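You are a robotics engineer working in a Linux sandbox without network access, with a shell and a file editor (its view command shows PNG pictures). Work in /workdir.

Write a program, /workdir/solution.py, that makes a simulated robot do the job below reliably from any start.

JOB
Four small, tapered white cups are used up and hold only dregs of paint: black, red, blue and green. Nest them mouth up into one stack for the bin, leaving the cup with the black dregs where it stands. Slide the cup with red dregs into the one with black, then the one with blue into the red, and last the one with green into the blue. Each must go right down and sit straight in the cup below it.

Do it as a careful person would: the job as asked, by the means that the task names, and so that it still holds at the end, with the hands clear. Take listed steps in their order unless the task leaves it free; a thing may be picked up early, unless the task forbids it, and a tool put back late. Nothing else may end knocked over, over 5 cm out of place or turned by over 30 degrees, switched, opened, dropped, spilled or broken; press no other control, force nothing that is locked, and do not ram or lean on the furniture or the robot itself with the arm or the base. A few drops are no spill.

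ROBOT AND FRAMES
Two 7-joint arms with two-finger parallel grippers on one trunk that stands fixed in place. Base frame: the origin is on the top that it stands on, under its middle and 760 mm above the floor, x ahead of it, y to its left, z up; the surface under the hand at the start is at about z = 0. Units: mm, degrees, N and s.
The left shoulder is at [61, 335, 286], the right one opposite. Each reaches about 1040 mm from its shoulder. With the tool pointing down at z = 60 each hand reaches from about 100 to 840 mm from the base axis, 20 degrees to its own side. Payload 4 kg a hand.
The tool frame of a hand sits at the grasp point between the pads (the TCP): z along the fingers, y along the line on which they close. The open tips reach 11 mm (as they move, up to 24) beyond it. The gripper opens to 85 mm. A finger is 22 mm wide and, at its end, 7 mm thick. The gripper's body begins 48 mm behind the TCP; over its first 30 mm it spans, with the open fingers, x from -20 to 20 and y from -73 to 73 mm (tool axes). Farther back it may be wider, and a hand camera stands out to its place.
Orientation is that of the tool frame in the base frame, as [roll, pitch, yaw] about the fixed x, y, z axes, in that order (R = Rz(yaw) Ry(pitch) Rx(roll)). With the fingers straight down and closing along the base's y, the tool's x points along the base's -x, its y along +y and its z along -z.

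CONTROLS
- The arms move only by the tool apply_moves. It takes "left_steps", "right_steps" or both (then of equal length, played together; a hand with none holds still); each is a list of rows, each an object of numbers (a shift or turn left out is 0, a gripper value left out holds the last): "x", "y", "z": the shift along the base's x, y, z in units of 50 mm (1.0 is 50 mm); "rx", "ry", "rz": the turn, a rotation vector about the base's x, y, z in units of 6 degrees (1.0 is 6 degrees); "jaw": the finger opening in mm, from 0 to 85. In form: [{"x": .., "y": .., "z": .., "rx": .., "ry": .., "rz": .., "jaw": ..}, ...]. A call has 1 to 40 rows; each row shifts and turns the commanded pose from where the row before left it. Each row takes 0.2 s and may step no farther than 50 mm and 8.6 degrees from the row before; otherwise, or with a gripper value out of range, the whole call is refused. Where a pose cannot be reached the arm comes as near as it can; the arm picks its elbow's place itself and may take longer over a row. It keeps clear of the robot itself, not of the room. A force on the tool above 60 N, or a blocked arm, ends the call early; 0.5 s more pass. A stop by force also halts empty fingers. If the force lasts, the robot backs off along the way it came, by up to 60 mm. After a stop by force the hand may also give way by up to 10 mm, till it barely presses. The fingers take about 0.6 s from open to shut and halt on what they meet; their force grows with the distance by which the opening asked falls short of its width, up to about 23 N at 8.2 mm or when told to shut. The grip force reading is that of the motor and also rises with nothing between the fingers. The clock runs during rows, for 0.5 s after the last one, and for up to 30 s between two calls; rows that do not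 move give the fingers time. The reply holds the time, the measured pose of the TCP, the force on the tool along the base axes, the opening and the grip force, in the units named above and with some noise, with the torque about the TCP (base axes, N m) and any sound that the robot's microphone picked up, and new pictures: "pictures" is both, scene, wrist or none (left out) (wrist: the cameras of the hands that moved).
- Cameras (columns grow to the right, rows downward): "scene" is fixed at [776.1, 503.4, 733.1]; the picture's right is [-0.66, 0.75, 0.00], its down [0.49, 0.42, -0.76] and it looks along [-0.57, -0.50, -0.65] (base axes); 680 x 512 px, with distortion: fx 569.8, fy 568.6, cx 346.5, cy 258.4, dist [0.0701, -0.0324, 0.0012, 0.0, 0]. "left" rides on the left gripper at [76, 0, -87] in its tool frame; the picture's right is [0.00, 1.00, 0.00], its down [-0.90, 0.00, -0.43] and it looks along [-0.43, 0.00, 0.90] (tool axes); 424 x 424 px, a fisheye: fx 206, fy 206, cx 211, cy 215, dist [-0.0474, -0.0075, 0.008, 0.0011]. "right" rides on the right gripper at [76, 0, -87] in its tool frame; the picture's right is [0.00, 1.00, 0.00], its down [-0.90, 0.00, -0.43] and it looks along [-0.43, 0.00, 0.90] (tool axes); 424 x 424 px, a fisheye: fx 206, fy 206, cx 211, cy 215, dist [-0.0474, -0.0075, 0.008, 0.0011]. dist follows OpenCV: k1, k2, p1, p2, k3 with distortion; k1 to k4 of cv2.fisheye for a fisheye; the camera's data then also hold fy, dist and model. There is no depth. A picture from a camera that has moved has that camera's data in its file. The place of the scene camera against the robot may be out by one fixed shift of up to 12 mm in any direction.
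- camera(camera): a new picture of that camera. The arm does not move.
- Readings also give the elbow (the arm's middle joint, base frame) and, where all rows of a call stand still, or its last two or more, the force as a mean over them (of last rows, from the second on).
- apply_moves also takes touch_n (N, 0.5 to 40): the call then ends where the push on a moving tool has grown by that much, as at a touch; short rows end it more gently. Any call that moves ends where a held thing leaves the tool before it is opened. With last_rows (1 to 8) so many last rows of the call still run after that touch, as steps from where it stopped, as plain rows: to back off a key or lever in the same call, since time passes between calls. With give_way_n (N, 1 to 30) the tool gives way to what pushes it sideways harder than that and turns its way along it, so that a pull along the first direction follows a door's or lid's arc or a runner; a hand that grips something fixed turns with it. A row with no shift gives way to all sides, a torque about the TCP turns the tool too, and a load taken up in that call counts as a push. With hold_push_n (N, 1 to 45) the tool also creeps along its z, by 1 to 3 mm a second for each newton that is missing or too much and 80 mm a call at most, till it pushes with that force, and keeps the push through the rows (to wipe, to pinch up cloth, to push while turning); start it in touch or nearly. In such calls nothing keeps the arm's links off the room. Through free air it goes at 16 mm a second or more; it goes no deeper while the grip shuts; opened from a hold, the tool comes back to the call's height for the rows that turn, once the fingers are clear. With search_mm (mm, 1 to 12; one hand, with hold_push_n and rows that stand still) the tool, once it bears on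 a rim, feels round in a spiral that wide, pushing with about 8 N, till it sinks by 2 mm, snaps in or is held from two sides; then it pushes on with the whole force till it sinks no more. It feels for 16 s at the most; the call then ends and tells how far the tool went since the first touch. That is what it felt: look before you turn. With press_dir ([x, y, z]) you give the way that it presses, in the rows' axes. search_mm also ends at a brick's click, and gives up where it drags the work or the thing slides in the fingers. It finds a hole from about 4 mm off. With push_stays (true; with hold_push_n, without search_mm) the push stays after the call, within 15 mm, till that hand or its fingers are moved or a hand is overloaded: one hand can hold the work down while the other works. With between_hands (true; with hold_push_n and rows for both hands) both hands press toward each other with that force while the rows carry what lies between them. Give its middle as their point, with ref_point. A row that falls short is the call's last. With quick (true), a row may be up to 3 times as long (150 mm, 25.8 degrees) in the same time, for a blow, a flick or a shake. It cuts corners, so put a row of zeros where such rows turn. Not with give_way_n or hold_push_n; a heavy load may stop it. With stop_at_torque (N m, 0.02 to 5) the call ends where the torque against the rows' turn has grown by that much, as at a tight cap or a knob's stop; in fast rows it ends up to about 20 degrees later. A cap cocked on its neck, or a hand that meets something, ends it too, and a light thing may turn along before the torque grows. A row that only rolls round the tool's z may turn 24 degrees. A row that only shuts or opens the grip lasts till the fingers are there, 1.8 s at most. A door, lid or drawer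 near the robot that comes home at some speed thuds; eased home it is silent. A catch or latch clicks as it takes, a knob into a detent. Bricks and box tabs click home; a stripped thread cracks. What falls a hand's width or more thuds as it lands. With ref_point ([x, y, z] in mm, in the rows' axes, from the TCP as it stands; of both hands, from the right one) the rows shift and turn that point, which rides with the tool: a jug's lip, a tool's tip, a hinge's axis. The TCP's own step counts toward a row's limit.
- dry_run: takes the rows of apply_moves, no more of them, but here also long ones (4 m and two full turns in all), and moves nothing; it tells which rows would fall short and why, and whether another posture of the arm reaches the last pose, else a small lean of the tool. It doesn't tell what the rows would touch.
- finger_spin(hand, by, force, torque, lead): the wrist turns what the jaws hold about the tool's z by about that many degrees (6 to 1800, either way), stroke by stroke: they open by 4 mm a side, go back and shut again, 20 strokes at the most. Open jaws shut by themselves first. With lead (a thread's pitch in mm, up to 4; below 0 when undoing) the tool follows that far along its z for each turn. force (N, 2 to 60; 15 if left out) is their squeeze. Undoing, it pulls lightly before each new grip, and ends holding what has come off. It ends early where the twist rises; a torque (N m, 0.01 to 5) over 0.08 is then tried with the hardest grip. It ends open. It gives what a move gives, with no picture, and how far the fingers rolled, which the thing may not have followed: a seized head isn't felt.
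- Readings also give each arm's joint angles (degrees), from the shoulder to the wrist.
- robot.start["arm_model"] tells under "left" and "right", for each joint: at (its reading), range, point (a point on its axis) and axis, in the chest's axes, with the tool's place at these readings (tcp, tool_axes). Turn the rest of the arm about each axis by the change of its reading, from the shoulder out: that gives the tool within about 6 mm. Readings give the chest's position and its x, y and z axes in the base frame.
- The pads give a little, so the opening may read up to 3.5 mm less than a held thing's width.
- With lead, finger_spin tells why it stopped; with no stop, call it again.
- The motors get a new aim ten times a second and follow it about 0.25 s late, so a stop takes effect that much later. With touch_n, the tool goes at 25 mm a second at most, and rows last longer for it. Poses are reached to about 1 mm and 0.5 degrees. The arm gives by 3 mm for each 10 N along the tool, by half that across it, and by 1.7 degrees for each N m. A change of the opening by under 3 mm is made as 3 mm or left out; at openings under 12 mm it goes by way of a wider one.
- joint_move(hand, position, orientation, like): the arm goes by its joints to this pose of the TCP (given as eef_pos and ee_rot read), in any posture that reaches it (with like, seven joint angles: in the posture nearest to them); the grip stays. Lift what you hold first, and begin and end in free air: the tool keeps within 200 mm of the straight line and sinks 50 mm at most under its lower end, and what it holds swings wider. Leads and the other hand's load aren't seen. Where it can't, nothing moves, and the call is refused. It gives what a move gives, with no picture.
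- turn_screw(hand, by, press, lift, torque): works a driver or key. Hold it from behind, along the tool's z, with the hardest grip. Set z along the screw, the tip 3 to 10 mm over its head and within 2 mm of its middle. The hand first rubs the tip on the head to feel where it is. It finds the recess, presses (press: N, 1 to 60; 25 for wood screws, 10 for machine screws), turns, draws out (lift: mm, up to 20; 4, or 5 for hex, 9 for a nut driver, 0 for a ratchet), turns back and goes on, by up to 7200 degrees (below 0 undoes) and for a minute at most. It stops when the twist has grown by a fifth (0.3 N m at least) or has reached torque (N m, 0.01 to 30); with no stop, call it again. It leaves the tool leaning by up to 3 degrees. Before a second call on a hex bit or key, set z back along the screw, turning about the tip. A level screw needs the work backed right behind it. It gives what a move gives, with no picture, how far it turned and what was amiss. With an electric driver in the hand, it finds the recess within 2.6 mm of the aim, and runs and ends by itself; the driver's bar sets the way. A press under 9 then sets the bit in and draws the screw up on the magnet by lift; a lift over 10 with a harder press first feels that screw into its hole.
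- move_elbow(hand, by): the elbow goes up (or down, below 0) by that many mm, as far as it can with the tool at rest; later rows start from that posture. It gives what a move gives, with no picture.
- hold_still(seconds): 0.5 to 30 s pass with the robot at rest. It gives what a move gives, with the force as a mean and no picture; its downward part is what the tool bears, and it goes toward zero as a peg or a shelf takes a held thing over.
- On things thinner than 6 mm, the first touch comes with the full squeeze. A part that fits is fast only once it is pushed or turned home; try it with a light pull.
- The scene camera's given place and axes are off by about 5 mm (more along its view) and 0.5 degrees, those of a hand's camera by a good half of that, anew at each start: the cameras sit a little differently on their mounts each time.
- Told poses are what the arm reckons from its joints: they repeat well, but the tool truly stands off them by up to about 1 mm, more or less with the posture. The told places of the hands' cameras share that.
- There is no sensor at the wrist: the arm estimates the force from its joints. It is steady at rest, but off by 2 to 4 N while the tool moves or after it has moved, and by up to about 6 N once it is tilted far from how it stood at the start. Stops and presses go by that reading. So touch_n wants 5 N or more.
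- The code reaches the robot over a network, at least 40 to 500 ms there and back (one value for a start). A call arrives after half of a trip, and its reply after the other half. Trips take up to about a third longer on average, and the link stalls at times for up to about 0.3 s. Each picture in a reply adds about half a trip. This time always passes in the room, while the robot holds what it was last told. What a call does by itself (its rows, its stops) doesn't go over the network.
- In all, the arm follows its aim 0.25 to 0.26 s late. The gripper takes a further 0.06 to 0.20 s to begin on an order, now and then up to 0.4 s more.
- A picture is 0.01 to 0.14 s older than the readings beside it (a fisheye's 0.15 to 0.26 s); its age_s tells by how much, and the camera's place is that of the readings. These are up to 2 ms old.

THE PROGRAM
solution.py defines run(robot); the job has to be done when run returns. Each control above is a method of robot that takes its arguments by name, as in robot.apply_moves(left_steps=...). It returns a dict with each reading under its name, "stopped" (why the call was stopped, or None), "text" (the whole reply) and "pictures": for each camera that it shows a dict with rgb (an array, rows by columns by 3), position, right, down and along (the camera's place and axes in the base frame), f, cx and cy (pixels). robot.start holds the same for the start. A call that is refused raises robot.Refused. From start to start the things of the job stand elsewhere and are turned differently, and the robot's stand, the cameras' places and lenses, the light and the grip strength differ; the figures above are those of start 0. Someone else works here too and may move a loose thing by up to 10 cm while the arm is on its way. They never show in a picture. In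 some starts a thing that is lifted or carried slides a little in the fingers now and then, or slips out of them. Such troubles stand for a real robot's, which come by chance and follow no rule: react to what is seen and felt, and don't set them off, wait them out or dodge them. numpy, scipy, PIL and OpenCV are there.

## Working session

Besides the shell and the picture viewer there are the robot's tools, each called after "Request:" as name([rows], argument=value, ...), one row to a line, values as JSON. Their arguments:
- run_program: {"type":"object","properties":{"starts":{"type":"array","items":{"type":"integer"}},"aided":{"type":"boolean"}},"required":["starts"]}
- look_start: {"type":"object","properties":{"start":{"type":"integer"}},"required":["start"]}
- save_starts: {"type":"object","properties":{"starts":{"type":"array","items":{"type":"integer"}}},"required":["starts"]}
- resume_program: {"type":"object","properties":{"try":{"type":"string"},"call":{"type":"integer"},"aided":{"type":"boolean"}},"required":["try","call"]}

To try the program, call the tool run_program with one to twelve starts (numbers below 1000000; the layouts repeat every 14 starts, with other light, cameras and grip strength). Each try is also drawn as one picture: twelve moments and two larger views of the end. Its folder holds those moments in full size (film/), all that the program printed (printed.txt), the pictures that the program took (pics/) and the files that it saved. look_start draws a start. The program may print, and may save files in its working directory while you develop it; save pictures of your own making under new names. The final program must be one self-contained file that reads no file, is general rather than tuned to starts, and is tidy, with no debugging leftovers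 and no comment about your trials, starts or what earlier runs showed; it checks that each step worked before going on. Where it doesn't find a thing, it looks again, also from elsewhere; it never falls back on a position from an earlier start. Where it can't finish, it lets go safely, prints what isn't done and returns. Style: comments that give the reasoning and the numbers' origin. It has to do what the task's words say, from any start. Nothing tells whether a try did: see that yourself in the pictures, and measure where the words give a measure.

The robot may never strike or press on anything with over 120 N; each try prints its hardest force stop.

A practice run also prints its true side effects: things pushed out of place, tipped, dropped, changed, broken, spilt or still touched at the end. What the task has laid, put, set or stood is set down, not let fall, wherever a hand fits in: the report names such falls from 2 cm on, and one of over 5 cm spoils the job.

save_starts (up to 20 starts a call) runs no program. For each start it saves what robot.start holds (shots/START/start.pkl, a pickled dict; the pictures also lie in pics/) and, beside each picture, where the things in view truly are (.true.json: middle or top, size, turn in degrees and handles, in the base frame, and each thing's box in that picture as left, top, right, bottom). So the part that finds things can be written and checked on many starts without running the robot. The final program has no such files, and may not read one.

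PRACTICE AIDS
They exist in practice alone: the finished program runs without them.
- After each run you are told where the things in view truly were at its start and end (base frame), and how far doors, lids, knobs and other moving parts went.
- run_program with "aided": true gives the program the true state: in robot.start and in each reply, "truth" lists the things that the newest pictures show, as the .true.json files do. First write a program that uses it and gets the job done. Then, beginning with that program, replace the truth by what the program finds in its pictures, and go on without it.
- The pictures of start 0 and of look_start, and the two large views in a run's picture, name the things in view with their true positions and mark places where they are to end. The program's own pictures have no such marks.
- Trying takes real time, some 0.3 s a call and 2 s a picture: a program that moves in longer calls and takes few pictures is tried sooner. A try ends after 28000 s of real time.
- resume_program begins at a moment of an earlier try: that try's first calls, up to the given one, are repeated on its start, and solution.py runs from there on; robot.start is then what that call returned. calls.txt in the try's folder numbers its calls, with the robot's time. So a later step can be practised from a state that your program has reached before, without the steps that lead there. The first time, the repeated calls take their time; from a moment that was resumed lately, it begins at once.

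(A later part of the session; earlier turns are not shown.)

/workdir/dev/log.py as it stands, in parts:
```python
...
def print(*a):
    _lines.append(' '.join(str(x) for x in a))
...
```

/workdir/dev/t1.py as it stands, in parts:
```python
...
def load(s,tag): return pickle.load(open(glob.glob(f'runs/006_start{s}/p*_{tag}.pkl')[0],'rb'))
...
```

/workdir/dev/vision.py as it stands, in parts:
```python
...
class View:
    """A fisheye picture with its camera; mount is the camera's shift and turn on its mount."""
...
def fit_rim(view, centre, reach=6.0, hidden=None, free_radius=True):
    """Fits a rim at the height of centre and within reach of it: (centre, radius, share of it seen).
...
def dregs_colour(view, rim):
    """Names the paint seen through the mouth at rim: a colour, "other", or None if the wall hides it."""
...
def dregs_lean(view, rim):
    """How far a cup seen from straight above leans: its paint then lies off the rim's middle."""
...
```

View /workdir/dev/odd.png

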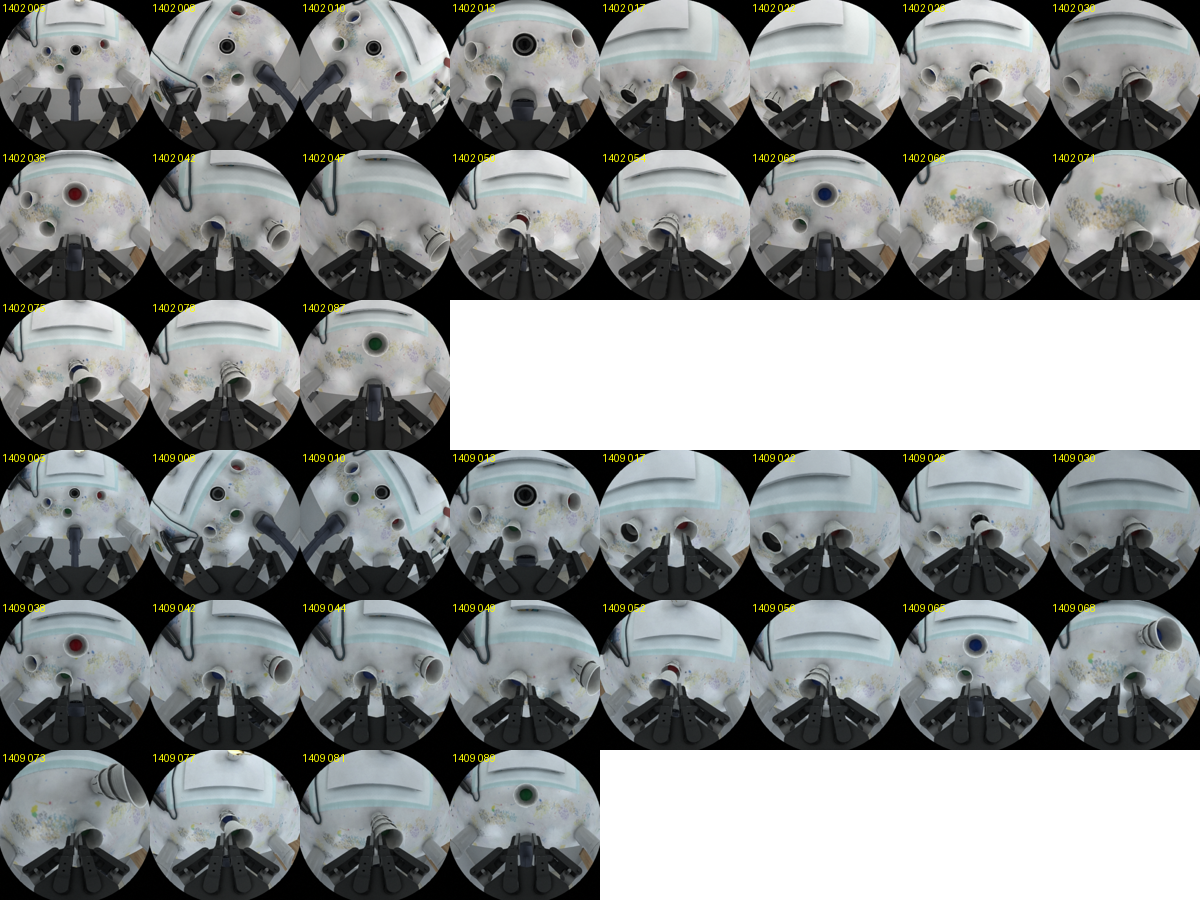

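```bash
cd /workdir && cat > dev/t8.py <<'EOF'
import sys,glob,json,numpy as np
from PIL import Image
sys.dont_write_bytecode=True
sys.path.insert(0,'/workdir'); import solution as S
for r in sorted(glob.glob('runs/022_*')):
    fs=[f for f in sorted(glob.glob(r+'/pics/*_right.json')) if 'true' not in f and '/000_' not in f]
    out=[]
    for f in fs[3:]:
        j=json.load(open(f)); z=j['position'][2]
        for k in range(4):
            if abs(z-(57+26*k+156))<4 and abs(j['along'][2]+0.903)<0.0035:
                j['rgb']=np.array(Image.open(f[:-5]+'.png').convert('RGB'))
                v=S.View(j,np.zeros(6)); g=np.array([*j['position'][:2],57+26*k])
                best=max((S.fit_rim(v,g+[dx,dy,0]) for dx in(-5,0,5) for dy in(-5,0,5)),key=lambda t:t[2])
                if best[2]>0.3: out.append(f"{S.dregs_colour(v,best[0])} {best[2]:.2f} lean {S.dregs_lean(v,best[0]):.1f}")
    print(r[-4:],' | '.join(out))
EOF
python3 dev/t8.py
```

```text
1400 black 1.00 lean 0.6 | red 1.00 lean 0.3 | blue 1.00 lean 0.5 | green 0.97 lean 0.9
1401 black 1.00 lean 0.1 | red 1.00 lean 1.0 | blue 1.00 lean 1.0 | green 1.00 lean 0.7
1402 black 1.00 lean 1.0 | red 1.00 lean 0.2 | blue 1.00 lean 0.2 | green 1.00 lean 0.2
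1403 black 1.00 lean 0.8 | red 1.00 lean 0.2 | blue 1.00 lean 0.2 | green 1.00 lean 0.4
1404 black 1.00 lean 1.5 | red 1.00 lean 0.2 | blue 1.00 lean 0.3 | green 1.00 lean 0.5
1405 black 1.00 lean 2.0 | red 0.97 lean 0.2 | blue 1.00 lean 0.5 | green 1.00 lean 0.1
1406 black 1.00 lean 0.9 | red 1.00 lean 0.5 | blue 1.00 lean 0.9 | green 1.00 lean 0.7
1407 black 1.00 lean 0.7 | red 1.00 lean 0.4 | blue 1.00 lean 0.3 | green 1.00 lean 0.4
1408 black 1.00 lean 0.2 | red 0.99 lean 0.3 | blue 0.99 lean 0.3 | green 1.00 lean 0.3
1409 black 1.00 lean 1.6 | red 1.00 lean 0.9 | blue 1.00 lean 0.5 | green 0.97 lean 0.8
1410 black 1.00 lean 1.0 | red 1.00 lean 1.8 | blue 0.96 lean 0.9 | green 1.00 lean 0.9
1411 black 1.00 lean 0.9 | red 1.00 lean 0.3 | blue 0.97 lean 0.5 | green 1.00 lean 0.6
```

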